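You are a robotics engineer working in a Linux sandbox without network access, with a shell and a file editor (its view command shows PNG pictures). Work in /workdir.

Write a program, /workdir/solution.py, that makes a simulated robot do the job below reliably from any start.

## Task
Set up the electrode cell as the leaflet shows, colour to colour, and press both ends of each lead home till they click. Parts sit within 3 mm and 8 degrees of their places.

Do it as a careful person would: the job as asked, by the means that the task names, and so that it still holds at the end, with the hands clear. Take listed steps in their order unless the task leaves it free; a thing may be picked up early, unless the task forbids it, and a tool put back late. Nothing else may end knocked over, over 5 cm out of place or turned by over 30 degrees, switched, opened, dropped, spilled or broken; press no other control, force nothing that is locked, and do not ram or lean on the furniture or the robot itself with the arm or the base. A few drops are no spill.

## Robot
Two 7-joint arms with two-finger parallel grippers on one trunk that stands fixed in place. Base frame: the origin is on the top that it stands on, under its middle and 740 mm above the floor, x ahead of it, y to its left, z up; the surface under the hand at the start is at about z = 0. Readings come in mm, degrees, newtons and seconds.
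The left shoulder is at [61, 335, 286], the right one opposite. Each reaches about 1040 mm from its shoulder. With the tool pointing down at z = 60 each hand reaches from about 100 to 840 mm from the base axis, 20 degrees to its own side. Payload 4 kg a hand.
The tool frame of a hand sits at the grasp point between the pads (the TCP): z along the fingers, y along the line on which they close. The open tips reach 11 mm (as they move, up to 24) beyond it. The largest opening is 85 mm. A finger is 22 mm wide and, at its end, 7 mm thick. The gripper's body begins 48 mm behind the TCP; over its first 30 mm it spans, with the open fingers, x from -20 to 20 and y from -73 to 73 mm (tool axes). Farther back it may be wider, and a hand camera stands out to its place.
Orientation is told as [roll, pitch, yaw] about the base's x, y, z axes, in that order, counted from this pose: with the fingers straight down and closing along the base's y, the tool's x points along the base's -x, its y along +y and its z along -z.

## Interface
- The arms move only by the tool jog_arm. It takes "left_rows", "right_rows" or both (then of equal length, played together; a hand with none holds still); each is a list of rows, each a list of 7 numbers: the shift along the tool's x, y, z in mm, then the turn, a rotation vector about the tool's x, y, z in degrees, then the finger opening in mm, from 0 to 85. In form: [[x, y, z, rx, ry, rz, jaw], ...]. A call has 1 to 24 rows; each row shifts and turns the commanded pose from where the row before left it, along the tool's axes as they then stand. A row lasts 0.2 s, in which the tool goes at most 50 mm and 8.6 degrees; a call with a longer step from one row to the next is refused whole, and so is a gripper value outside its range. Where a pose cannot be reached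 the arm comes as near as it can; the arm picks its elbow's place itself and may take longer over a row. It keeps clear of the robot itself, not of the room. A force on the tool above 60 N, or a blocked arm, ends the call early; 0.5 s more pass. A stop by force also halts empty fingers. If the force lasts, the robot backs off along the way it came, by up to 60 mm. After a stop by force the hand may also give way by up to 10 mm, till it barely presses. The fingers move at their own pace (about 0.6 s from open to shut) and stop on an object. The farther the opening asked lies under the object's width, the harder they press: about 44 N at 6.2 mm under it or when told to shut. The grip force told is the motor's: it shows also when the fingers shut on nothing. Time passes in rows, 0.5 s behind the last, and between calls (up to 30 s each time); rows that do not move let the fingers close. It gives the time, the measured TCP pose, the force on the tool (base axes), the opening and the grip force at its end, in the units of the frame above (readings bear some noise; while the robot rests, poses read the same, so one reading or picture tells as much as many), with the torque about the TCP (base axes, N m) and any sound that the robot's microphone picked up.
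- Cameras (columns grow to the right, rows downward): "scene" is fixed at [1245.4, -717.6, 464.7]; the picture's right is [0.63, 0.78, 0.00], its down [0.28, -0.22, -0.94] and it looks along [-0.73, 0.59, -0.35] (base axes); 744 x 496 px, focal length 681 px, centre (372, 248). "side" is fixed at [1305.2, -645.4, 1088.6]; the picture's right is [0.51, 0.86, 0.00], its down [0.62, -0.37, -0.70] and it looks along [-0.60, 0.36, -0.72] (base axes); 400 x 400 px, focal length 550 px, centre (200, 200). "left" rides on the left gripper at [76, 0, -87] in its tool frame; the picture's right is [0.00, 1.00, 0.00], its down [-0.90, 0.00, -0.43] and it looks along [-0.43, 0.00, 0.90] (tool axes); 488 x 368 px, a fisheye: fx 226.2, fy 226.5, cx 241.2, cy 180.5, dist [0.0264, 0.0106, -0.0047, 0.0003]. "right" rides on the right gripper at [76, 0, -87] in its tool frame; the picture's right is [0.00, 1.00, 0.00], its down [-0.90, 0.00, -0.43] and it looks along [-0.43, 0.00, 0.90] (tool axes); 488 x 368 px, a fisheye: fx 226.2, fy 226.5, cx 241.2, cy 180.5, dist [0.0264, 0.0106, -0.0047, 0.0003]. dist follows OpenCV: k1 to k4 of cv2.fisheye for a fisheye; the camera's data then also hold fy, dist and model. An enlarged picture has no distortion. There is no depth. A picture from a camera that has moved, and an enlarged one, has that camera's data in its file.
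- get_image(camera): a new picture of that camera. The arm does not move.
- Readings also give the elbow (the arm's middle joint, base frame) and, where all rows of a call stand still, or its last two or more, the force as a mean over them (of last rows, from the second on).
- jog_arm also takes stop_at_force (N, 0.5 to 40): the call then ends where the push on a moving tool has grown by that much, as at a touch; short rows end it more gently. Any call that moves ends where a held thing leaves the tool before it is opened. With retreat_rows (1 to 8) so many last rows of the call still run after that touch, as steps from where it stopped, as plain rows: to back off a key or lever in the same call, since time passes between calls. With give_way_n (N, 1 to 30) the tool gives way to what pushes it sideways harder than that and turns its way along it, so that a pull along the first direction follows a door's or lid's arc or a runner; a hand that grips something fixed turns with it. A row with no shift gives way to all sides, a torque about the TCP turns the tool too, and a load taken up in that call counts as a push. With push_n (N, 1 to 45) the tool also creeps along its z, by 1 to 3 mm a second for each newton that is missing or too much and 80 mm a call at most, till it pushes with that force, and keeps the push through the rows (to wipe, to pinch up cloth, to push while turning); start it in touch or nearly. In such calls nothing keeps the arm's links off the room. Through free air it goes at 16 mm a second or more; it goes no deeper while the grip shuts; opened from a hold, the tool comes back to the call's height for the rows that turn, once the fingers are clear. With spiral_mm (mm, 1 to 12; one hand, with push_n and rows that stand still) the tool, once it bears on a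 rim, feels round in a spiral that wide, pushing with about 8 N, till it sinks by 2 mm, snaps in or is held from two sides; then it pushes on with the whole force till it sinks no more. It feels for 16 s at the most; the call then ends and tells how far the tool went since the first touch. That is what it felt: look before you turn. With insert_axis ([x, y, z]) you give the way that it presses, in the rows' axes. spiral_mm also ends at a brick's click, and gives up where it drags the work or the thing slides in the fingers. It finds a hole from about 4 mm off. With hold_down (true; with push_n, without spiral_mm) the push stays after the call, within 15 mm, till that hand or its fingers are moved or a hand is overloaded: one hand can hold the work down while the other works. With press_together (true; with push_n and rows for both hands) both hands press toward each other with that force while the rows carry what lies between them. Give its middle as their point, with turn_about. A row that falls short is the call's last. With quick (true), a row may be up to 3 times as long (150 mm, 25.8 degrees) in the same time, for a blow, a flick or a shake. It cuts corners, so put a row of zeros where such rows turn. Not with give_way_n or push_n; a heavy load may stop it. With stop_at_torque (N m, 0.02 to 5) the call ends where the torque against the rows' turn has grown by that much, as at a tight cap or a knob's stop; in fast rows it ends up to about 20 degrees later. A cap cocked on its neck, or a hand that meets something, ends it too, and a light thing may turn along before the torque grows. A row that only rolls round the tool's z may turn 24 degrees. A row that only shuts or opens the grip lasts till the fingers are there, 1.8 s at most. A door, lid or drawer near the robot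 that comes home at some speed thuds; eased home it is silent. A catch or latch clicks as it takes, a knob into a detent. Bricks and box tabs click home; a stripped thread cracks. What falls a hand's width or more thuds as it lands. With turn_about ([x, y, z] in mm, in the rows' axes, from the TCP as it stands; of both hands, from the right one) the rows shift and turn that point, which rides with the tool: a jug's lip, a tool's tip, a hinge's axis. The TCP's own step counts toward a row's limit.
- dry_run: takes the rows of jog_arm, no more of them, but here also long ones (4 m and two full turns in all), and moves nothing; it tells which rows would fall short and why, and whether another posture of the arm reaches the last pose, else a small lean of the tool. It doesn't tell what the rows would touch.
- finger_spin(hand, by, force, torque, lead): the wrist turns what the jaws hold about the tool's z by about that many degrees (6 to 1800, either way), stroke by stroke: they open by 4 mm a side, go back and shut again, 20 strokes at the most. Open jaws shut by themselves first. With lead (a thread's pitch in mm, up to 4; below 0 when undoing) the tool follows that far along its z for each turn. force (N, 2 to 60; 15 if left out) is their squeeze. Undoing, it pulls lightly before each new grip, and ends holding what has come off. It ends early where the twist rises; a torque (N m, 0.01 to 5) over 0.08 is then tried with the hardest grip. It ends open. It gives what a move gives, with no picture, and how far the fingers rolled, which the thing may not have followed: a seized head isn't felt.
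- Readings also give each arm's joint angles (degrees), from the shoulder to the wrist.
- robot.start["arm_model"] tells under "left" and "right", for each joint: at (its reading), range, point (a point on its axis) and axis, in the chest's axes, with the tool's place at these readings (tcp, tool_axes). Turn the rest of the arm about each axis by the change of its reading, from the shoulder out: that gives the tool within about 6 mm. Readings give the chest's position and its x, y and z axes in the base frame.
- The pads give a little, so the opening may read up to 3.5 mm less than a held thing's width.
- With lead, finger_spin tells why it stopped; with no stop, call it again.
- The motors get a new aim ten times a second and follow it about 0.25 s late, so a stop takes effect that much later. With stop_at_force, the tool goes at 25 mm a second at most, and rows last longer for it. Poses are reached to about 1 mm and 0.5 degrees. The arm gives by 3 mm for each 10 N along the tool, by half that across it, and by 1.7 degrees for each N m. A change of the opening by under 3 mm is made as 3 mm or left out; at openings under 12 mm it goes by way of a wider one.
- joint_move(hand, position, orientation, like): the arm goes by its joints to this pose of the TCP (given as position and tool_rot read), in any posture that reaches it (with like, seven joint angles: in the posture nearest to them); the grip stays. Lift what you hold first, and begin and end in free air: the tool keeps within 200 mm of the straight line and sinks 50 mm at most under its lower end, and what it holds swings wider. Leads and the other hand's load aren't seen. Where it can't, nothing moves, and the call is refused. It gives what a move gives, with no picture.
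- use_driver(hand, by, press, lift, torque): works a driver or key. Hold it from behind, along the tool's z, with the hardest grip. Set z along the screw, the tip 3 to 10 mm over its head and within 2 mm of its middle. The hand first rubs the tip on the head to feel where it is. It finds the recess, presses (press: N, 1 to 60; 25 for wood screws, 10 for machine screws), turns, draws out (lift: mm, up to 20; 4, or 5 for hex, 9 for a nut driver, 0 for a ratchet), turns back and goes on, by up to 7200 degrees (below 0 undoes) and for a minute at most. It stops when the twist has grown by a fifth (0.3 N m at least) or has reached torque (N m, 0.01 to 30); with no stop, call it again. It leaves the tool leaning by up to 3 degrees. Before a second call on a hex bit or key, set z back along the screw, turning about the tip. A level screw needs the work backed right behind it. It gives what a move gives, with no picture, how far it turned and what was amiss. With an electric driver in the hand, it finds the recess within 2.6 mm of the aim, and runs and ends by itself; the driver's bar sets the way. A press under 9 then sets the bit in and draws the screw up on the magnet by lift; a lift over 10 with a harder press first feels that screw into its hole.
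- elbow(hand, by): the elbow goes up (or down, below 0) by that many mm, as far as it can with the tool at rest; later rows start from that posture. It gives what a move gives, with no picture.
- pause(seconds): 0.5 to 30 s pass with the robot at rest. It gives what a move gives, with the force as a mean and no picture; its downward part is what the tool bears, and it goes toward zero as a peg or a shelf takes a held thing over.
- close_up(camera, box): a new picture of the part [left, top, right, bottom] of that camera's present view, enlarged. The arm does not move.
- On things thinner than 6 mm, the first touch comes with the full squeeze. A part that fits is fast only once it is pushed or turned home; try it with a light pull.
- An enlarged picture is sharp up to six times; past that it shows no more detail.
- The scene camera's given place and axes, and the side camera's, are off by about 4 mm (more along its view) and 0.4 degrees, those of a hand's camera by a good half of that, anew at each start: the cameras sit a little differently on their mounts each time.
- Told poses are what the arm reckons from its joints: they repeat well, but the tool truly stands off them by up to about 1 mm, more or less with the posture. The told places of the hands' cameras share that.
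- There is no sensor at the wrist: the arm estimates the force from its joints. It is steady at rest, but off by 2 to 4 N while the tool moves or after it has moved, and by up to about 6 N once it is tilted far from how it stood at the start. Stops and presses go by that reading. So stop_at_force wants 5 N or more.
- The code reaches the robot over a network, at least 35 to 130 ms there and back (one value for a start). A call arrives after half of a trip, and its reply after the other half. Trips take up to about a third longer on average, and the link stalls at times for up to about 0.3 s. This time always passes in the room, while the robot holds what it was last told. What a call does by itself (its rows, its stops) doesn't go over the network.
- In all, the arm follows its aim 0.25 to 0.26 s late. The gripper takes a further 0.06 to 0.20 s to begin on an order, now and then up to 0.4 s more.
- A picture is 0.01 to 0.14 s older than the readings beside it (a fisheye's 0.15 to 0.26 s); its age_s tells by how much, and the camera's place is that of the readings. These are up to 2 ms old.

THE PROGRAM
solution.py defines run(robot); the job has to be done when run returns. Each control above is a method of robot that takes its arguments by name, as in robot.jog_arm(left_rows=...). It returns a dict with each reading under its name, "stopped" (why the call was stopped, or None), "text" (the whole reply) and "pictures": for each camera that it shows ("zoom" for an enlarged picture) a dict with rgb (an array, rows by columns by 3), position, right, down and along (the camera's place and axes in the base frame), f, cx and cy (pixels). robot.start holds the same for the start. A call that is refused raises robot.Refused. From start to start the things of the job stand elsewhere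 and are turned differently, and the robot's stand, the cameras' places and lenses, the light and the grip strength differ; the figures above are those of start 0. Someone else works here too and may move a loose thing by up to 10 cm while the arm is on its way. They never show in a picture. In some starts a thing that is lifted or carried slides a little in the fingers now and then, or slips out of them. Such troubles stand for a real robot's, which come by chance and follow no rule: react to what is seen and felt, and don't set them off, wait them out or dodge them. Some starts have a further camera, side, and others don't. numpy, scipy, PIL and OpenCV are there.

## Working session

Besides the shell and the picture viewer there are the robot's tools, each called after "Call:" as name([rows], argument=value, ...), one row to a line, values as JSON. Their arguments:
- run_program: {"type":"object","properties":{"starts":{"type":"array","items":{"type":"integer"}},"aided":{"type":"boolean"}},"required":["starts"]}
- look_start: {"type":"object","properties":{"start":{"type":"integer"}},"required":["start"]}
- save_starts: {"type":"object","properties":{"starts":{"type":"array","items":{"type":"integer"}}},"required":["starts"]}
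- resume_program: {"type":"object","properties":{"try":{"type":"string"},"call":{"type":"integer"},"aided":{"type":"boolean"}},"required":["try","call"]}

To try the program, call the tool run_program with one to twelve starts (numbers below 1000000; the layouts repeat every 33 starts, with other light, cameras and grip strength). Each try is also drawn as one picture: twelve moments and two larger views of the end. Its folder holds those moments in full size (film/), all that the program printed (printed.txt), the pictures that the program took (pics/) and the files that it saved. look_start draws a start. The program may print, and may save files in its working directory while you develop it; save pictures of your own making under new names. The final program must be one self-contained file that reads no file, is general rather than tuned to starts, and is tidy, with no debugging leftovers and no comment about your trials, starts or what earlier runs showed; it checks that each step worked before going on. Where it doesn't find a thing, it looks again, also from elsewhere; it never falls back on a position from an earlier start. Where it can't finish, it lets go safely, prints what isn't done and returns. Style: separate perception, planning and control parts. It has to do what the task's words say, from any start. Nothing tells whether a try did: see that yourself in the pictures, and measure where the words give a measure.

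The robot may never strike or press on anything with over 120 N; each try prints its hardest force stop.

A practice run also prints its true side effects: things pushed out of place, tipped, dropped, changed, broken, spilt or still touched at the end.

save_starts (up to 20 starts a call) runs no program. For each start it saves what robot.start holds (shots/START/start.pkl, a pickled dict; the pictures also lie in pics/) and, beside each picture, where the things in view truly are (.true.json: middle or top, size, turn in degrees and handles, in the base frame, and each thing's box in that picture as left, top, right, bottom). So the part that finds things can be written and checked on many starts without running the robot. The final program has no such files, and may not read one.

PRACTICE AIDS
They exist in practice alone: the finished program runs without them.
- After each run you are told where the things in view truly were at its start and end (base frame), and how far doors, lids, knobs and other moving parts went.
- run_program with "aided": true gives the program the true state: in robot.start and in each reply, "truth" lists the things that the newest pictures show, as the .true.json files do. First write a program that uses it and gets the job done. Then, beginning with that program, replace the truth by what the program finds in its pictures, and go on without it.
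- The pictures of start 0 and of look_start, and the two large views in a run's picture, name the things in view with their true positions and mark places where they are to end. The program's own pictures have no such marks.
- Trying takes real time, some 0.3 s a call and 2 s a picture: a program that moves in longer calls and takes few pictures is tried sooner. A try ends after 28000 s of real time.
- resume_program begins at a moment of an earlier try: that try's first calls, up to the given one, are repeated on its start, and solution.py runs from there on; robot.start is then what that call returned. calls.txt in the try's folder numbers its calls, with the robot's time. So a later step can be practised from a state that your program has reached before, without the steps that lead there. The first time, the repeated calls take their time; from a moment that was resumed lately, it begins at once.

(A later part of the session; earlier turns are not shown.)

Call:
run_program(starts=[5,16,18,20,89,26,27,94], aided=true)

```text
start 5: the program ran to its end; ended at 187 s after 123 calls; force stops 0; side effects: none; picture: runs/058_start5/film.png
truly, at the start (base frame, mm): glass cell middle [289.0, -285.0, 30.0], turned 67.0 degrees; stirring magnet middle [608.0, -212.0, 6.0], turned -109.0 degrees; cell lid middle [421.0, -255.0, 11.0], turned -99.0 degrees; green electrode middle [268.0, -156.0, 51.0], turned -19.0 degrees; red electrode middle [192.0, -130.0, 51.0], turned -19.0 degrees; blue electrode middle [306.0, -168.0, 51.0], turned -19.0 degrees; yellow gas tube middle [230.0, -143.0, 52.0], turned -19.0 degrees; green connector middle [734.0, -246.0, 7.0], turned 167.0 degrees; green plug middle [843.0, -203.0, 6.0], turned -91.0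 degrees; red connector middle [655.0, -10.0, 8.0], turned -27.0 degrees; red plug middle [859.0, -147.0, 6.0], turned 96.0 degrees; blue connector middle [518.0, 28.0, 8.0], turned 86.0 degrees; blue plug middle [801.0, -18.0, 6.0], turned 96.0 degrees; leaflet middle [594.0, 219.0, 133.0], turned -1.0 degrees; potentiostat middle [530.0, -118.0, 56.0], turned 0.0 degrees; blue lead middle [682.0, -11.0, 4.0]
truly, at the end (base frame, mm): glass cell middle [289.0, -285.0, 30.0], turned 67.0 degrees; stirring magnet middle [608.0, -212.0, 6.0], turned -109.0 degrees; cell lid middle [421.0, -255.0, 11.0], turned -99.0 degrees; green electrode middle [268.0, -156.0, 51.0], turned -19.0 degrees; red electrode middle [192.0, -130.0, 51.0], turned -19.0 degrees; blue electrode middle [306.0, -168.0, 51.0], turned -19.0 degrees; yellow gas tube middle [230.0, -143.0, 52.0], turned -19.0 degrees; green connector middle [731.0, -263.0, 7.0], turned -158.0 degrees; green plug middle [843.0, -203.0, 6.0], turned -91.0 degrees; red connector middle [655.0, -10.0, 8.0], turned -27.0 degrees; red plug middle [859.0, -147.0, 6.0], turned 96.0 degrees; blue connector middle [518.0, 28.0, 8.0], turned 86.0 degrees; blue plug middle [801.0, -18.0, 6.0], turned 96.0 degrees; potentiostat middle [530.0, -118.0, 56.0], turned 0.0 degrees; red lead middle [786.0, -135.0, 3.0]; blue lead middle [682.0, -11.0, 4.0]

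start 16: the program ran to its end; ended at 406 s after 277 calls; force stops 0; side effects: red clip on the floor; red plug on the floor; picture: runs/058_start16/film.png
truly, at the start (base frame, mm): glass cell middle [276.0, -17.0, 30.0], turned 99.0 degrees; stirring magnet middle [428.0, 7.0, 6.0], turned 158.0 degrees; cell lid middle [478.0, -283.0, 11.0], turned 48.0 degrees; green electrode middle [267.0, -226.0, 51.0], turned 9.0 degrees; red electrode middle [188.0, -239.0, 51.0], turned 9.0 degrees; blue electrode middle [306.0, -219.0, 51.0], turned 9.0 degrees; yellow gas tube middle [227.0, -232.0, 52.0], turned 9.0 degrees; green connector middle [622.0, -16.0, 8.0], turned 152.0 degrees; green plug middle [714.0, -290.0, 6.0], turned -109.0 degrees; red connector middle [587.0, -324.0, 7.0], turned -156.0 degrees; red plug middle [811.0, -239.0, 6.0], turned 118.0 degrees; blue connector middle [481.0, 6.0, 8.0], turned 51.0 degrees; blue plug middle [733.0, -84.0, 6.0], turned 82.0 degrees; potentiostat middle [530.0, -118.0, 56.0], turned 0.0 degrees; leaflet middle [480.0, 166.0, 133.0], turned -7.0 degrees; blue lead middle [648.0, -50.0, 5.0]
truly, at the end (base frame, mm): glass cell middle [276.0, -17.0, 30.0], turned 99.0 degrees; stirring magnet middle [428.0, 7.0, 6.0], turned 158.0 degrees; cell lid middle [478.0, -283.0, 11.0], turned 48.0 degrees; green electrode middle [267.0, -226.0, 51.0], turned 9.0 degrees; red electrode middle [188.0, -239.0, 51.0], turned 9.0 degrees; blue electrode middle [306.0, -219.0, 51.0], turned 9.0 degrees; yellow gas tube middle [227.0, -232.0, 52.0], turned 9.0 degrees; green connector middle [638.0, 5.0, 6.0], turned 176.0 degrees; green plug middle [711.0, -290.0, 6.0], turned -106.0 degrees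; red connector middle [2339.0, -2113.0, -731.0], turned 24.0 degrees; red plug middle [2179.0, -2133.0, -734.0], turned 59.0 degrees; blue connector middle [483.0, 6.0, 8.0], turned 41.0 degrees; blue plug middle [734.0, -85.0, 6.0], turned 91.0 degrees; leaflet middle [480.0, 166.0, 133.0], turned -7.0 degrees; potentiostat middle [530.0, -118.0, 56.0], turned 0.0 degrees; blue lead middle [652.0, -53.0, 5.0]

start 18: the program ran to its end; ended at 199 s after 128 calls; force stops 0; side effects: none; picture: runs/058_start18/film.png
truly, at the start (base frame, mm): glass cell middle [654.0, -277.0, 30.0], turned 9.0 degrees; stirring magnet middle [745.0, -297.0, 6.0], turned 119.0 degrees; cell lid middle [380.0, -316.0, 11.0], turned 45.0 degrees; green electrode middle [297.0, -102.0, 51.0], turned -11.0 degrees; red electrode middle [219.0, -87.0, 51.0], turned -11.0 degrees; blue electrode middle [337.0, -109.0, 51.0], turned -11.0 degrees; yellow gas tube middle [258.0, -94.0, 52.0], turned -11.0 degrees; green connector middle [766.0, -80.0, 8.0], turned -115.0 degrees; green plug middle [796.0, -342.0, 6.0], turned -86.0 degrees; red connector middle [511.0, 23.0, 8.0], turned -165.0 degrees; red plug middle [768.0, -173.0, 6.0], turned 94.0 degrees; blue connector middle [784.0, -34.0, 8.0], turned 162.0 degrees; blue plug middle [894.0, 7.0, 6.0], turned 98.0 degrees; leaflet middle [484.0, 180.0, 133.0], turned -8.0 degrees; electrode holder middle [278.0, -98.0, 27.0], turned -11.0 degrees; potentiostat middle [580.0, -118.0, 56.0], turned 0.0 degrees
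truly, at the end (base frame, mm): glass cell middle [654.0, -277.0, 30.0], turned 9.0 degrees; stirring magnet middle [745.0, -297.0, 6.0], turned 119.0 degrees; cell lid middle [380.0, -316.0, 11.0], turned 45.0 degrees; green electrode middle [297.0, -102.0, 51.0], turned -11.0 degrees; red electrode middle [219.0, -87.0, 51.0], turned -11.0 degrees; blue electrode middle [337.0, -109.0, 51.0], turned -11.0 degrees; yellow gas tube middle [258.0, -94.0, 52.0], turned -11.0 degrees; green connector middle [766.0, -80.0, 8.0], turned -115.0 degrees; green plug middle [796.0, -342.0, 6.0], turned -86.0 degrees; red connector middle [511.0, 23.0, 8.0], turned -165.0 degrees; red plug middle [768.0, -173.0, 6.0], turned 94.0 degrees; blue connector middle [899.0, -70.0, 10.0], turned -171.0 degrees; blue plug middle [893.0, 3.0, 6.0], turned -117.0 degrees; green lead middle [824.0, -223.0, 10.0]; blue lead middle [931.0, -39.0, 10.0]; red lead middle [663.0, -57.0, 4.0]

start 20: the program ran to its end; ended at 199 s after 123 calls; force stops 0; side effects: none; picture: runs/058_start20/film.png
truly, at the start (base frame, mm): glass cell middle [704.0, -305.0, 30.0], turned 83.0 degrees; stirring magnet middle [331.0, 61.0, 6.0], turned 32.0 degrees; cell lid middle [161.0, -298.0, 11.0], turned 169.0 degrees; green electrode middle [416.0, -249.0, 51.0], turned 3.0 degrees; red electrode middle [336.0, -254.0, 51.0], turned 3.0 degrees; blue electrode middle [456.0, -247.0, 51.0], turned 3.0 degrees; yellow gas tube middle [376.0, -251.0, 52.0], turned 3.0 degrees; green connector middle [580.0, -245.0, 8.0], turned 75.0 degrees; green plug middle [881.0, -250.0, 6.0], turned -81.0 degrees; red connector middle [790.0, -140.0, 8.0], turned 132.0 degrees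; red plug middle [894.0, -98.0, 6.0], turned -90.0 degrees; blue connector middle [620.0, -333.0, 8.0], turned 138.0 degrees; blue plug middle [801.0, -66.0, 6.0], turned 74.0 degrees; electrode holder middle [396.0, -250.0, 27.0], turned 3.0 degrees; leaflet middle [647.0, 207.0, 133.0], turned -6.0 degrees; potentiostat middle [580.0, -118.0, 56.0], turned 0.0 degrees
truly, at the end (base frame, mm): glass cell middle [704.0, -305.0, 30.0], turned 83.0 degrees; stirring magnet middle [331.0, 61.0, 6.0], turned 32.0 degrees; cell lid middle [161.0, -298.0, 11.0], turned 169.0 degrees; green electrode middle [416.0, -249.0, 51.0], turned 3.0 degrees; red electrode middle [336.0, -254.0, 51.0], turned 3.0 degrees; blue electrode middle [456.0, -247.0, 51.0], turned 3.0 degrees; yellow gas tube middle [376.0, -251.0, 52.0], turned 3.0 degrees; green connector middle [578.0, -245.0, 8.0], turned 89.0 degrees; green plug middle [878.0, -248.0, 6.0], turned -58.0 degrees; red connector middle [789.0, -137.0, 8.0], turned 110.0 degrees; red plug middle [894.0, -98.0, 6.0], turned -92.0 degrees; blue connector middle [619.0, -334.0, 8.0], turned 148.0 degrees; blue plug middle [800.0, -66.0, 6.0], turned 62.0 degrees; potentiostat middle [580.0, -118.0, 56.0], turned 0.0 degrees; blue lead middle [718.0, -202.0, 5.0]; green lead middle [747.0, -213.0, 3.0]

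start 89: the program ran to its end; ended at 289 s after 181 calls; force stops 0; side effects: none; picture: runs/058_start89/film.png
truly, at the start (base frame, mm): glass cell middle [591.0, -6.0, 30.0], turned 173.0 degrees; stirring magnet middle [310.0, -343.0, 6.0], turned 50.0 degrees; cell lid middle [468.0, -288.0, 11.0], turned -2.0 degrees; green electrode middle [230.0, -86.0, 51.0], turned -36.0 degrees; red electrode middle [165.0, -40.0, 51.0], turned -36.0 degrees; blue electrode middle [263.0, -110.0, 51.0], turned -36.0 degrees; yellow gas tube middle [198.0, -63.0, 52.0], turned -36.0 degrees; green connector middle [734.0, -242.0, 9.0], turned 159.0 degrees; green plug middle [845.0, -208.0, 8.0], turned -141.0 degrees; red connector middle [576.0, -295.0, 7.0], turned 66.0 degrees; red plug middle [726.0, -154.0, 6.0], turned 100.0 degrees; blue connector middle [778.0, -384.0, 7.0], turned 119.0 degrees; blue plug middle [747.0, -57.0, 6.0], turned 104.0 degrees; leaflet middle [531.0, 202.0, 133.0], turned 0.0 degrees; potentiostat middle [530.0, -118.0, 56.0], turned 0.0 degrees; electrode holder middle [214.0, -75.0, 27.0], turned -36.0 degrees
truly, at the end (base frame, mm): glass cell middle [591.0, -6.0, 30.0], turned 173.0 degrees; stirring magnet middle [310.0, -343.0, 6.0], turned 50.0 degrees; cell lid middle [468.0, -288.0, 11.0], turned -2.0 degrees; green electrode middle [230.0, -86.0, 51.0], turned -36.0 degrees; red electrode middle [165.0, -40.0, 51.0], turned -36.0 degrees; blue electrode middle [263.0, -110.0, 51.0], turned -36.0 degrees; yellow gas tube middle [198.0, -63.0, 52.0], turned -36.0 degrees; green connector middle [705.0, -281.0, 8.0], turned 102.0 degrees; green plug middle [826.0, -218.0, 8.0], turned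 -106.0 degrees; red connector middle [576.0, -295.0, 7.0], turned 66.0 degrees; red plug middle [726.0, -154.0, 6.0], turned 99.0 degrees; blue connector middle [798.0, -423.0, -77.0], turned -98.0 degrees; blue plug middle [752.0, -97.0, 6.0], turned -136.0 degrees; blue lead middle [789.0, -291.0, 1.0]; red lead middle [734.0, -223.0, 2.0]; green lead middle [828.0, -291.0, 4.0]

start 26: the program ran to its end; ended at 262 s after 168 calls; force stops 1, the hardest at 60 N; side effects: blue clip is still touched; picture: runs/058_start26/film.png
truly, at the start (base frame, mm): glass cell middle [616.0, -272.0, 30.0], turned 6.0 degrees; stirring magnet middle [263.0, -309.0, 6.0], turned 48.0 degrees; cell lid middle [310.0, -221.0, 11.0], turned 173.0 degrees; green electrode middle [228.0, -55.0, 51.0], turned 34.0 degrees; red electrode middle [161.0, -100.0, 51.0], turned 34.0 degrees; blue electrode middle [261.0, -33.0, 51.0], turned 34.0 degrees; yellow gas tube middle [195.0, -78.0, 52.0], turned 34.0 degrees; green connector middle [687.0, -296.0, 8.0], turned -34.0 degrees; green plug middle [844.0, -206.0, 6.0], turned -101.0 degrees; red connector middle [438.0, -368.0, 7.0], turned -40.0 degrees; red plug middle [712.0, -269.0, 6.0], turned 85.0 degrees; blue connector middle [487.0, -267.0, 6.0], turned -121.0 degrees; blue plug middle [786.0, -110.0, 6.0], turned 72.0 degrees; leaflet middle [555.0, 194.0, 133.0], turned -17.0 degrees; red lead middle [613.0, -322.0, 2.0]; potentiostat middle [530.0, -118.0, 56.0], turned 0.0 degrees
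truly, at the end (base frame, mm): glass cell middle [616.0, -272.0, 30.0], turned 6.0 degrees; stirring magnet middle [263.0, -309.0, 6.0], turned 48.0 degrees; cell lid middle [310.0, -221.0, 11.0], turned 173.0 degrees; green electrode middle [228.0, -55.0, 51.0], turned 34.0 degrees; red electrode middle [161.0, -100.0, 51.0], turned 34.0 degrees; blue electrode middle [261.0, -33.0, 51.0], turned 34.0 degrees; yellow gas tube middle [195.0, -78.0, 52.0], turned 34.0 degrees; green connector middle [687.0, -296.0, 8.0], turned -34.0 degrees; green plug middle [844.0, -206.0, 6.0], turned -101.0 degrees; red connector middle [438.0, -368.0, 7.0], turned -40.0 degrees; red plug middle [712.0, -269.0, 6.0], turned 85.0 degrees; blue connector middle [352.0, -361.0, 339.0], turned 113.0 degrees; blue plug middle [347.0, -352.0, 6.0], turned -108.0 degrees; blue lead middle [350.0, -383.0, 169.0]; red lead middle [613.0, -322.0, 2.0]

start 27: the program ran to its end; ended at 269 s after 167 calls; force stops 0; side effects: none; picture: runs/058_start27/film.png
truly, at the start (base frame, mm): glass cell middle [476.0, -335.0, 30.0], turned -164.0 degrees; stirring magnet middle [499.0, -227.0, 6.0], turned 70.0 degrees; cell lid middle [78.0, -222.0, 11.0], turned -89.0 degrees; green electrode middle [257.0, -3.0, 51.0], turned 23.0 degrees; red electrode middle [183.0, -34.0, 51.0], turned 23.0 degrees; blue electrode middle [293.0, 13.0, 51.0], turned 23.0 degrees; yellow gas tube middle [220.0, -18.0, 52.0], turned 23.0 degrees; green connector middle [569.0, -244.0, 8.0], turned 166.0 degrees; green plug middle [870.0, -284.0, 6.0], turned -93.0 degrees; red connector middle [510.0, -26.0, 6.0], turned -118.0 degrees; red plug middle [801.0, -177.0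, 6.0], turned -81.0 degrees; blue connector middle [697.0, -15.0, 7.0], turned 173.0 degrees; blue plug middle [736.0, -74.0, 6.0], turned 90.0 degrees; potentiostat middle [530.0, -118.0, 56.0], turned 0.0 degrees; electrode holder middle [238.0, -10.0, 27.0], turned 23.0 degrees; leaflet middle [626.0, 188.0, 133.0], turned 3.0 degrees
truly, at the end (base frame, mm): glass cell middle [476.0, -335.0, 30.0], turned -164.0 degrees; stirring magnet middle [499.0, -223.0, 6.0], turned 69.0 degrees; cell lid middle [78.0, -222.0, 11.0], turned -89.0 degrees; green electrode middle [257.0, -3.0, 51.0], turned 23.0 degrees; red electrode middle [183.0, -34.0, 51.0], turned 23.0 degrees; blue electrode middle [293.0, 13.0, 51.0], turned 23.0 degrees; yellow gas tube middle [220.0, -18.0, 52.0], turned 23.0 degrees; green connector middle [91.0, -42.0, 11.0], turned 127.0 degrees; green plug middle [406.0, -105.0, 41.0], turned 10.0 degrees; red connector middle [510.0, -26.0, 6.0], turned -118.0 degrees; red plug middle [801.0, -177.0, 6.0], turned -81.0 degrees; blue connector middle [697.0, -15.0, 7.0], turned 173.0 degrees; blue plug middle [736.0, -74.0, 6.0], turned 90.0 degrees; potentiostat middle [530.0, -118.0, 56.0], turned 0.0 degrees; electrode holder middle [238.0, -10.0, 27.0], turned 23.0 degrees; leaflet middle [626.0, 188.0, 133.0], turned 3.0 degrees

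start 94: the program ran to its end; ended at 323 s after 191 calls; force stops 0; side effects: none; picture: runs/058_start94/film.png
truly, at the start (base frame, mm): glass cell middle [521.0, 11.0, 30.0], turned 179.0 degrees; stirring magnet middle [604.0, -266.0, 6.0], turned -114.0 degrees; cell lid middle [198.0, -312.0, 11.0], turned -85.0 degrees; green electrode middle [239.0, -179.0, 51.0], turned -14.0 degrees; red electrode middle [162.0, -159.0, 51.0], turned -14.0 degrees; blue electrode middle [278.0, -189.0, 51.0], turned -14.0 degrees; yellow gas tube middle [201.0, -169.0, 52.0], turned -14.0 degrees; green connector middle [780.0, -268.0, 7.0], turned -78.0 degrees; green plug middle [918.0, -187.0, 6.0], turned 10.0 degrees; red connector middle [724.0, -145.0, 6.0], turned -135.0 degrees; red plug middle [844.0, -100.0, 6.0], turned -99.0 degrees; blue connector middle [735.0, -34.0, 7.0], turned 158.0 degrees; blue plug middle [843.0, 1.0, 6.0], turned 74.0 degrees; leaflet middle [504.0, 182.0, 133.0], turned 3.0 degrees; potentiostat middle [530.0, -118.0, 56.0], turned 0.0 degrees
truly, at the end (base frame, mm): glass cell middle [521.0, 11.0, 30.0], turned 179.0 degrees; stirring magnet middle [604.0, -266.0, 6.0], turned -114.0 degrees; cell lid middle [198.0, -312.0, 11.0], turned -85.0 degrees; green electrode middle [239.0, -179.0, 51.0], turned -14.0 degrees; red electrode middle [162.0, -159.0, 51.0], turned -14.0 degrees; blue electrode middle [278.0, -189.0, 51.0], turned -14.0 degrees; yellow gas tube middle [201.0, -169.0, 52.0], turned -14.0 degrees; green connector middle [780.0, -268.0, 7.0], turned -78.0 degrees; green plug middle [895.0, -152.0, 6.0], turned -81.0 degrees; red connector middle [723.0, -145.0, 6.0], turned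 -140.0 degrees; red plug middle [824.0, -48.0, 6.0], turned 82.0 degrees; blue connector middle [566.0, -232.0, 9.0], turned -86.0 degrees; blue plug middle [379.0, -17.0, 6.0], turned 158.0 degrees; blue lead middle [426.0, -173.0, 4.0]; electrode holder middle [220.0, -174.0, 27.0], turned -14.0 degrees; potentiostat middle [530.0, -118.0, 56.0], turned 0.0 degrees
```

```bash
cd /workdir; ls; ls -d tries/* 2>/dev/null | tail -12; wc -l src/*.py; cat dev/x21.py; cat dev/hi.sh dev/lo.sh
```

```text
dev
pics
runs
shots
solution.py
src
start0
   197 src/a_geometry.py
   290 src/b_view.py
   355 src/c_things.py
   241 src/d_motion.py
   453 src/e_plan.py
   203 src/f_hand.py
   336 src/g_observer.py
   342 src/h_worker.py
   182 src/i_job.py
  2599 total
def _run(robot):
    job=Job(robot); job.prepare(); S=job.scene; L=job.hand.link
    ends=lambda: ' '.join(f"{n[0]}{n.split()[1][0]}{np.array(TRUTH[n]['centre']).astype(int).tolist()}".replace(' ','') for n in CONNECTORS+PLUGS)
    _r=Hand.rest
    def r(self,s=0.5):
        if s<10: return _r(self,s)
        for i in range(7): L.call('get_image',camera='scene'); log('> W',CLOCK[0],self.opening,ends(),'thud' in L.readings['text']); _r(self,1.2)
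    Hand.rest=r
    for n in CONNECTORS: job.unwedge(n)
    log('> W handled',S.handled)
    S.fixed+=S.solids(['glass','lid','magnet'])
    for n in SEATS:
        if sort_of(n) not in TAILS: S.poses[n]=S.seat(n); S.seated.add(n); S.unrack(n)
    for n in sorted(S.handled):
        with suppress(Trouble):
            job.observer.locate(n); log('> W threaded',S.threaded,ends())
            if n in S.threaded:
                p=job.pick(n); job.worker.lay_out(n,p); TAG[0]='result'
                job.hand.picture(origin(job.hand.pose@job.worker.held),40); log('> W done',ends()); break
#!/bin/bash
# hi.sh run-number start [grep pattern]
r=$(ls -d /workdir/runs/*$1_start$2); grep '^>' $r/log.txt | grep -E "${3:-.}" | cut -c2-${W:-210}
#!/bin/bash
# lo.sh run start first last
r=$(ls -d /workdir/runs/*$1_start$2); awk -v a=$3 -v b=$4 '{if(match($0,/#[0-9]+/)){n=substr($0,RSTART+1,RLENGTH-1)+0} if(n>=a&&n<=b)print}' $r/log.txt | sed -e "s/'stop_at_force'/saf/; s/the force on the tool changed by as much as was asked; the.*backed//; s/jog_a //; s/stopped in row/STOP/" | cut -c1-${W:-230}
```

```bash
cd /workdir; cat src/h_worker.py src/i_job.py
```

```text
class Helper:
    """The other hand. It waits out of the way, looks from the side at a connector that is being put on,
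    frees a kinked cable, and holds the potentiostat while a plug is pushed in."""

    def __init__(self, hand, working_hand, scene):
        self.hand, self.working_hand, self.scene = hand, working_hand, scene

    def world(self, without=(), closely=False):
        world = self.scene.obstacles(without, other_arm=False)
        world.solids += self.working_hand.solids(closely)
        return world

    def travel(self, stations, posture):
        try:
            return self.hand.travel(self.world(), stations, posture, self.scene.cruise())
        finally:
            self.scene.other_arm = self.hand.solids()

    def park(self):
        hand, world = self.hand, self.world()
        tools = pose([300, -270 * self.scene.open_side, 500], DOWN @ turn(Z, np.arange(0, 360, 30.0)))
        postures, cost = hand.arm.best_postures(tools[:, None], world)
        cost += squeeze(world.room(tools, hand_spheres(85)) - 20) + abs(postures - hand.joints).max(-1)
        any(self.travel([tools[i]], postures[i]) for i in cheapest(cost)[:4])

    def look(self, target, **wishes):
        """A picture of a place at the working hand's fingertips, if there is a way to see it."""
        hand = self.hand
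        for distance in (270, 350):
            for tool, posture in plan_view(hand.arm, self.world(), hand.joints, target, distance, (40, 55, 30), spare=70, **wishes):
                if self.travel([tool], posture):
                    return hand.picture(target, 45)
        return None

    def unthread(self, connector):
        """Pinch the cable below the connector that the working hand holds up, and tug it out of the bore."""
        hand, way = self.hand, -axis(connector, 2)
        hand.grip(STRADDLE)
        for tool, posture in plan_pinch(hand.arm, self.world(closely=True), connector):
            if self.travel([backed(tool, HOVER), tool], posture):
                if hand.feel(tool, 5):
                    hand.grip(0)
                    hand.press(shifted(tool, 7.5 * way), way, hand.force, 6, 1)
                    hand.grip(STRADDLE)
                hand.go(backed(tool, HOVER), 15)
                break
        self.park()

    @contextmanager
    def holding(self, advance):
        """Bear down on the potentiostat, clear of the working hand as that goes on by the advance."""
        hand, scene = self.hand, self.scene
        try:
            hand.grip(0)
            room = self.world(["potentiostat"])
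            room.solids += placed(pose(advance), self.working_hand.solids())
            places = carry(scene.poses["potentiostat"], block([30, 70, 110], [15, 40], [84]))
            for tool, posture in plan_touch(hand.arm, room, places):
                if self.travel([backed(tool, 30), tool], posture):
                    if not hand.feel(backed(tool, -6), 2.5):
                        hand.hold_down(25)
                    break
            yield
        finally:
            hand.go(backed(hand.aim, 40), 15)
            self.park()


class Worker:
    """Takes parts and puts them where they belong."""

    def __init__(self, hand, helper, scene, observer):
        self.hand, self.helper, self.scene, self.observer = hand, helper, scene, observer
        self.held = None                # the part's pose in the tool frame
        self.source = None              # the tool pose and the posture at which it was taken
        self.width = 0.0                # and the opening then

    def travel(self, stations, posture, world=None, cruise=None):
        if not self.hand.travel(world or self.scene.obstacles(), stations, posture, self.scene.cruise() if cruise is None else cruise):
            raise Trouble("the hand finds no way")

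    @contextmanager
    def gripping(self, tool, gape):
        """Come the last of the way to a pose with open fingers; should the grip go wrong, open and back out."""
        hand = self.hand
        try:
            hand.feel(hand.line_up(tool, axis(tool, 2), (36, 20)))
            if gap(hand.pose, tool)[0] > 2.5:
                raise Trouble("something is under the fingers")
            yield
        except Trouble:
            self.scene.misses.append(tool)
            if hand.jaw < gape:
                hand.feel(tool)
                hand.grip(gape)
            hand.go(backed(tool, HOVER), 10)
            raise

    def lift(self, height):
        """Go straight up, unless what is held is caught on something."""
        top = shifted(self.hand.aim, height * Z)
        if not any(self.hand.feel(top, 5, 12) for _ in range(2)):
            raise Trouble("the load is caught")

    def take(self, name, plan):
        """Grip a part and lift it clear."""
        hand, scene, how = self.hand, self.scene, HANDLING[sort_of(name)]
        expected = scene.poses[name]
        tool = expected @ plan.grasp
        hand.grip(plan.gape)
        self.travel([backed(tool, HOVER), tool], plan.pick_posture)
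        if not self.observer.refine(name):
            scene.misses.append(tool)
            raise Trouble(f"the {name} isn't where it was")
        tool = shifted(tool, (origin(scene.poses[name]) - origin(expected)) * [1, 1, 0])
        with self.gripping(tool, plan.gape):
            hand.grip(how.hold)
            if not how.width - 3.5 < hand.opening < how.width + 1.5 + plan.gape - how.gape:
                raise Trouble(f"the fingers don't hold the {name}")
            held, self.width = centred(name, invert(hand.pose) @ scene.poses[name]), min(hand.opening, how.width)
            self.lift(how.lift + 10)
        self.held, self.source, hand.load = held, (tool, plan.pick_posture), load_spheres(name, held)
        del scene.poses[name]
        scene.unrack(name)
        scene.handled.add(name)
        self.check_grip(name)

    def holds(self, name):
        """Whether the part is in the fingers; if it has slipped out, it is taken to lie below them."""
        how = HANDLING[sort_of(name)]
        if self.held is not None and self.hand.opening < (how.width + how.hold) / 2 - 0.5:
            self.scene.lose(name, origin(self.hand.pose @ self.held))
            self.held = self.hand.load = None
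        return self.held is not None

    def check_grip(self, name):
        if not self.holds(name):
            raise Trouble(f"the {name} has slipped out")
        if name != "magnet" and self.hand.opening < self.width - 2:
            raise Trouble(f"the {name} has slid to the edge of the pads")

    def let_go(self, name, opening, then=None):
        """Open, perhaps close again above what has dropped, and back out. Then open so that nothing stays in the fingers."""
        hand = self.hand
        self.scene.poses[name] = hand.pose @ self.held
        hand.grip(opening)
        self.held = hand.load = None
        if then:
            hand.rest()
            hand.grip(then)
        hand.go(backed(hand.aim, 20), 7)
        hand.go(backed(hand.aim, 30))
        if sort_of(name) in TAILS:
            hand.grip(45)

    def put_down(self, name, tool, posture):
        """Carry the held part to a free spot, where the tool has this pose, and leave it there."""
        hand, lift = self.hand, HANDLING[sort_of(name)].lift
        self.travel([shifted(tool, (lift + 10) * Z), tool], posture, self.scene.tethered(name))
        if not self.holds(name):
            raise Trouble(f"the {name} has slipped out")
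        with suppress(Trouble):                           # a part that has swung in the fingers touches early
            hand.feel(shifted(hand.line_up(tool, -Z, (lift + 4, lift)), -1.5 * Z), 2)
        hand.ease(-Z)
        self.let_go(name, hand.opening + 12)

    def put_back(self, name):
        """Leave the part where it was taken from; if there is no way there, below the hand."""
        with suppress(Trouble):
            if self.holds(name):
                self.put_down(name, *self.source)
        if self.holds(name):
            self.hand.feel(shifted(self.hand.aim, (self.source[0][2, 3] - self.hand.aim[2, 3]) * Z), 5)
            self.let_go(name, self.hand.opening + 12)

    def fetch(self, name, plan):
        """Move a part to a free spot."""
        self.take(name, plan)
        self.put_down(name, plan.goal @ invert(self.held), plan.place_posture)

    def tether(self, name, cord):
        """Hold a connector's cable down on the table till the connector has sprung free of its fold and come to rest."""
        hand, scene = self.hand, self.scene
        hand.grip(CORD_GAPE)
        for tool, posture in plan_tether(hand.arm, scene, name, cord):
            if hand.travel(scene.obstacles(), [backed(tool, HOVER), tool], posture, scene.cruise()):
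                with self.gripping(tool, CORD_GAPE):
                    hand.grip(0)
                    if hand.opening < 0.8:
                        raise Trouble("the fingers don't hold the cable")
                scene.handled.add(name)
                hand.rest(12)
                hand.grip(30)
                return hand.go(backed(hand.aim, HOVER), 10)
        raise Trouble(f"the hand can't get at the cable of the {name}")

    def hoist(self, name, plan):
        """Lift an end of a lead by its cable, and lay it out elsewhere."""
        hand, scene = self.hand, self.scene
        hand.grip(CORD_GAPE)
        self.travel([backed(plan.tool, HOVER), plan.tool], plan.pick_posture)
        with self.gripping(plan.tool, CORD_GAPE):
            hand.grip(0)
            self.lift(50)
            if hand.opening < 0.8:
                raise Trouble("the fingers don't hold the cable")
        try:
            world, height = scene.tethered(name, plan.hang - 2 * KINDS[name].size, [name]), max(plan.hang + 60, 190)
            hand.feel(hand.arm.raised(hand.aim, height), 5, 12)
            hand.load = np.array([[*(hand.aim[2, :3] * -depth + 20 * Z), 15] for depth in np.arange(15, plan.hang - 15, 20)])
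            self.travel([hand.arm.raised(plan.touchdown, height), plan.touchdown, plan.release], plan.place_posture, world, 0)
            hand.rest(1.5)
            hand.feel(plan.touchdown, 5, 10)
            hand.feel(plan.release, 5, 10)
        finally:
            scene.lose(name, origin(hand.pose) + origin(plan.touchdown - plan.release) * 0.7)
            hand.load = None
            hand.grip(30)
            hand.go(backed(hand.aim, 50), 15)

    def lay_out(self, name, plan):
        """Lift a lead clear by the end that is held, and let its other end down in the open, slowly so that it
        doesn't swing. Otherwise that end would be dragged against the potentiostat."""
        hand, scene, other = self.hand, self.scene, other_end(name)
        for stops, posture in plan_layout(hand.arm, scene, name, self.held, plan):
            if hand.travel(scene.obstacles(), stops, posture, scene.cruise()):
                for stop, tool in enumerate(stops[1:]):
                    self.check_grip(name)
                    if stop == 2 and name in scene.threaded:
                        self.helper.unthread(hand.pose @ self.held)
                    hand.go(tool, 14)
                    scene.poses[other] = pose(carry(tool @ self.held, DROOP[sort_of(name)]) * [1, 1, 0]) @ KINDS[other].rests[0].attitude
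                return self.check_grip(name)

    def present(self, name, plan):
        """Carry the held part to just before its seat. Gives the tool pose at which it is in there, and the way in."""
        scene, observer, how = self.scene, self.observer, HANDLING[sort_of(name)]
        for _ in range(3):
            tool, way = plan.goal @ invert(self.held), -axis(plan.goal, 2)
            self.travel([shifted(tool, -(how.entry + STANDOFF) * way), tool], plan.place_posture, scene.tethered(name))
            self.check_grip(name)
            seat, before = scene.seat(name), self.held
            self.held = observer.sight(name, before, self.helper) if sort_of(name) in TAILS else observer.in_hand(name, before)
            self.hand.load = load_spheres(name, self.held)
            if np.less(gap(before, self.held), (6, 6)).all():
                return shifted(plan.goal, origin(scene.seat(name) - seat)) @ invert(self.held), way
            plan = self.replan(name)
        raise Trouble(f"the {name} keeps moving in the fingers")

    def replan(self, name):
        """A way into its seat for a part as it is held now."""
        plan = plan_seat(self.hand.arm, self.scene, name, invert(self.held), self.hand.joints)
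        if plan.cost == np.inf:
            raise Trouble(f"the {name} has moved in the fingers")
        return plan

    def steadied(self, name, advance):
        return self.helper.holding(advance) if sort_of(name) == "plug" else nullcontext()

    def insert(self, name, plan):
        """Carry the held part to its seat, put it in and let go. Tells whether it clicked."""
        hand, how = self.hand, HANDLING[sort_of(name)]
        tool, way = self.present(name, plan)
        start, clicks = hand.aim, hand.link.clicks
        with self.steadied(name, origin(tool - start)):
            try:
                (self.mate if sort_of(name) in TAILS else self.push_in)(name, tool, way)
            except Trouble:
                self.scene.misses.append(tool)
                hand.go(start, 5)
                raise
            self.let_go(name, how.leave, 12 if name == "magnet" else None)
        return hand.link.clicks > clicks

    def push_in(self, name, tool, way):
        """Take the tool along the way to the pose at which the held part is in its seat."""
        hand, how = self.hand, HANDLING[sort_of(name)]
        home = hand.line_up(tool, way, (how.entry + 9, how.entry + 3))
        if name == "magnet":
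            hand.feel(home, 2)
        else:
            hand.feel(shifted(home, 4 * way), 2)
            if origin(tool - hand.pose) @ way > 2:
                hand.seek(way)
            hand.ease(way)
        if origin(tool - hand.pose) @ way > 2.5:
            raise Trouble(f"the {name} doesn't go in")

    def mate(self, name, tool, way):
        """Find the seat of the held end by light touches round where it is expected, and a last firm one, and push it in."""
        hand, how = self.hand, HANDLING[sort_of(name)]
        inside = 0.8 * how.entry + 0.3
        for touch, force in [*enumerate([6] * (4 if name in CONNECTORS else 8)), (0, 22)]:
            goal = shifted(tool, frame(way, X + Z) @ heading(137.5 * touch) * 1.15 * np.sqrt(touch))
            hand.go(shifted(goal, -(how.entry + 13) * way), 5)
            hand.go(shifted(hand.line_up(goal, way, (how.entry + 8, how.entry + 3)), -(how.entry + 1.5) * way))
            idle = hand.force
            hand.press(shifted(goal, -(inside - 1) * way), way, idle, force, 1.5)
            self.check_grip(name)
            if origin(goal - hand.pose) @ way < inside:
                hand.press(shifted(goal, 4 * way), way, idle, 30)
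                hand.rest()
                return hand.ease(way)
            hand.go(shifted(hand.aim, -10 * way), 5)
        raise Trouble(f"the {name} doesn't go in")

    def press_home(self, name):
        """Press on an end that is in its seat; tells whether it clicked, or is as far in as it goes."""
        hand, way, clicks = self.hand, -axis(self.scene.seat(name), 2), self.hand.link.clicks
        gape, hold = (18, 7) if sort_of(name) == "plug" else (0, 0)
        hand.grip(gape)
        for tool, posture in plan_press(hand.arm, self.scene, name):
            start = shifted(tool, -max(12, self.scene.standout(name) + 8) * way)
            if hand.travel(self.scene.obstacles(), [backed(start, HOVER), start], posture, self.scene.cruise()):
                with self.steadied(name, origin(tool - hand.pose)):
                    with self.gripping(start, gape):
                        hand.grip(hold)
                    firm = hand.press(shifted(tool, 7 * way), way, hand.force, 32)
                    hand.rest()
                    hand.go(shifted(hand.pose, -4 * way), 5)
                    hand.grip(gape)
                    hand.go(backed(hand.aim, HOVER), 10)
                return firm or hand.link.clicks > clicks
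        return False

    def drag(self, opening, start, end, posture):
        """Touch the magnet's top with a fingertip, and drag it along. One that leans is touched early."""
        hand = self.hand
        hand.grip(opening)
        self.travel([backed(start, HOVER), start], posture)
        aim, idle = hand.line_up(start, axis(start, 2), (52, 46)), hand.force
        hand.feel(backed(aim, -3), 2)
        if -3 < hand.pose[2, 3] - start[2, 3] < 14:
            hand.press(shifted(start, -3 * Z), -Z, idle, 5, 1)
            for _ in range(4):
                rest = origin(end - hand.pose) * [1, 1, 0]
                if norm(rest) > 0.5:
                    hand.go(shifted(hand.aim, rest), 2)
        hand.go(backed(hand.aim, 8), 4)
        hand.go(backed(hand.aim, HOVER), 15)


# ======================================================================================
# The job
# ======================================================================================

class Job:
    ATTEMPTS = 8

    def __init__(self, robot):
        link = Link(robot)
        open_side = np.sign(robot.start["pictures"]["scene"]["position"][1])
        self.hand, other_hand = (Hand(link, name) for name in ("left", "right")[::int(open_side)])
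        self.scene = Scene(open_side)
        self.observer = Observer(self.hand, self.scene)
        self.helper = Helper(other_hand, self.hand, self.scene)
        self.worker = Worker(self.hand, self.helper, self.scene, self.observer)

    def prepare(self):
        """Take the other arm out of the way and get to know the table."""
        scene, observer = self.scene, self.observer
        for hand in (self.helper.hand, self.hand):
            hand.go(hand.arm.raised(hand.aim, 380))
        self.helper.park()
        self.helper.hand.cast = self.hand.link.colour_cast(self.helper.hand.name)
        tiles = observer.survey()
        scene.note("leaflet", find_leaflet(tiles, scene.open_side)[0])
        observer.sketch(["potentiostat", "holder", "lid", "glass", "magnet", *PLUGS, *CONNECTORS], tiles)
        observer.locate("potentiostat")
        observer.calibrate()
        observer.locate("potentiostat")
        observer.align_scene_camera()
        observer.locate("holder")

    def rearrange(self, name, direct, toll):
        """Move a part to a handier spot, if that saves more than the toll on the direct cost; tells whether it was moved."""
        scene, arm = self.scene, self.hand.arm
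        if direct <= 5 + toll:
            return False
        poses, onward = handy_poses(arm, scene, name)
        fetch = plan_fetch(arm, scene, name, poses, onward)
        least, ideal = min(direct, fetch.cost + toll), max(onward.min(initial=20), 4) + toll
        if sort_of(name) in TAILS and least > ideal + 4:
            hoist = plan_hoist(arm, scene, name, self.observer.inspect_cord(name))
            if hoist.cost + ideal < least:
                self.worker.hoist(name, hoist)
                return True
        if least < direct:
            self.worker.fetch(name, fetch)
        return least < direct

    def unwedge(self, name):
        """A connector that lies on a fold of its cable springs away at a touch, unless the cable is held."""
        for _ in range(3):
            with suppress(Trouble):
                self.observer.locate(name)
                if name in self.scene.wedged:
                    self.worker.tether(name, self.observer.inspect_cord(name))
                    self.scene.wedged.remove(name)
                return

    def pick(self, name):
        """Take a part so that it can be put in; one that lies awkwardly is first moved."""
        scene, arm, plan = self.scene, self.hand.arm, Plan()
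        for toll in (2, 4, 6, np.inf):
            if name == "glass":
                self.observer.locate_glass()
            elif name not in [f"{colour} electrode" for colour in scene.racked]:
                self.observer.locate(name)
            if name == "magnet" and not is_upright(scene.poses[name]):
                self.worker.drag(*plan_topple(arm, scene))
                continue
            plan = Plan() if name in scene.doubtful and toll < np.inf else plan_install(arm, scene, name)
            if not self.rearrange(name, plan.cost, toll):
                break
            plan = Plan()
        if plan.cost == np.inf:
            raise Trouble(f"the hand can't get at the {name}")
        self.worker.take(name, plan)
        return plan

    def put_in(self, name, plan):
        """Put the held part in, at the third go if need be, each time in another way; tells whether it clicked."""
        try:
            for _ in range(2):
                with suppress(Trouble):
                    return self.worker.insert(name, plan)
                self.worker.check_grip(name)
                plan = self.worker.replan(name)
            return self.worker.insert(name, plan)
        finally:
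            if name in CONNECTORS:
                self.helper.park()

    def centre_magnet(self):
        scene = self.scene
        for _ in range(10):
            if is_upright(scene.poses["magnet"]) and gap(scene.poses["magnet"], scene.seat("magnet"))[0] < 1.9:
                return
            self.worker.drag(*plan_nudge(self.hand.arm, scene))
            if not self.observer.check("magnet"):
                break
        raise Trouble("the magnet doesn't get to the middle of the glass")

    def attempt(self, name, again):
        """One try at bringing a part to its seat. After a failed one, things may be elsewhere: even in their seats."""
        scene, observer, sort, clicked = self.scene, self.observer, sort_of(name), False
        if sort == "plug":
            observer.find_sockets()
        elif again and name == "glass":
            observer.locate("potentiostat")
        elif again and sort == "electrode" and scene.racked:
            observer.locate("holder")
        if not (again and observer.check(name)):
            plan = self.pick(name)
            if sort == "connector" and other_end(name) not in scene.seated:
                self.worker.lay_out(name, plan)
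            clicked = self.put_in(name, plan)
            if not observer.check(name):
                raise Trouble(f"the {name} isn't in its seat")
        if sort in TAILS and (not clicked or scene.is_proud(name)):
            if not (self.worker.press_home(name) and observer.check(name)):
                raise Trouble(f"the {name} doesn't click")
        if name == "magnet":
            self.centre_magnet()
        scene.seated.add(name)
        scene.misses.clear()

    def install(self, names, urgency=lambda name: 0, failures=0):
        """Bring parts to their seats, the most urgent first, trying again after each trouble."""
        failures = dict.fromkeys(names, failures)
        while failures:
            name = min(failures, key=lambda one: (failures[one] // 2, -urgency(one)))
            try:
                self.attempt(name, failures[name] > 0)
                del failures[name]
            except Trouble:
                self.worker.put_back(name)
                failures[name] += 1
                if failures[name] == self.ATTEMPTS:
                    raise

    def plug_urgency(self, name):
        """First come plugs that lie where the other cables will hang; else these lie best if the nearest to the cell is first."""
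        x, y, _ = origin(invert(self.scene.poses["potentiostat"]) @ self.scene.poses.get(name, pose()))
        return 1000 + y if x > -150 and y > -160 and name in self.scene.poses else -SOCKETS[colour_of(name)]

    def do(self):
        scene = self.scene
        self.prepare()
        for name in SEATS:
            if sort_of(name) not in TAILS:
                self.install([name])
        for name in CONNECTORS:
            self.unwedge(name)
        self.install(CONNECTORS)
        self.observer.sketch(PLUGS, self.observer.survey())
        self.install(PLUGS, self.plug_urgency)
        for name in CONNECTORS + PLUGS:
            if not self.observer.check(name) or scene.is_proud(name):
                scene.seated.remove(name)
                self.install([name], failures=1)

    def undone(self):
        scene = self.scene
        return [name for name in SEATS if name not in scene.seated or sort_of(name) in TAILS and scene.is_proud(name)]

    def withdraw(self):
        """Take both hands well clear."""
        with suppress(Trouble):
            self.observer.stand_over(np.array([350, 200 * self.scene.open_side, 0.0]), 520, (90, 75, 60), spare=340)


def run(robot):
    job = Job(robot)
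    try:
        job.do()
    except Trouble as trouble:
        print(f"Given up, as {trouble}.")
    job.withdraw()
    if job.undone():
        print("Not done:", ", ".join(job.undone()))
```

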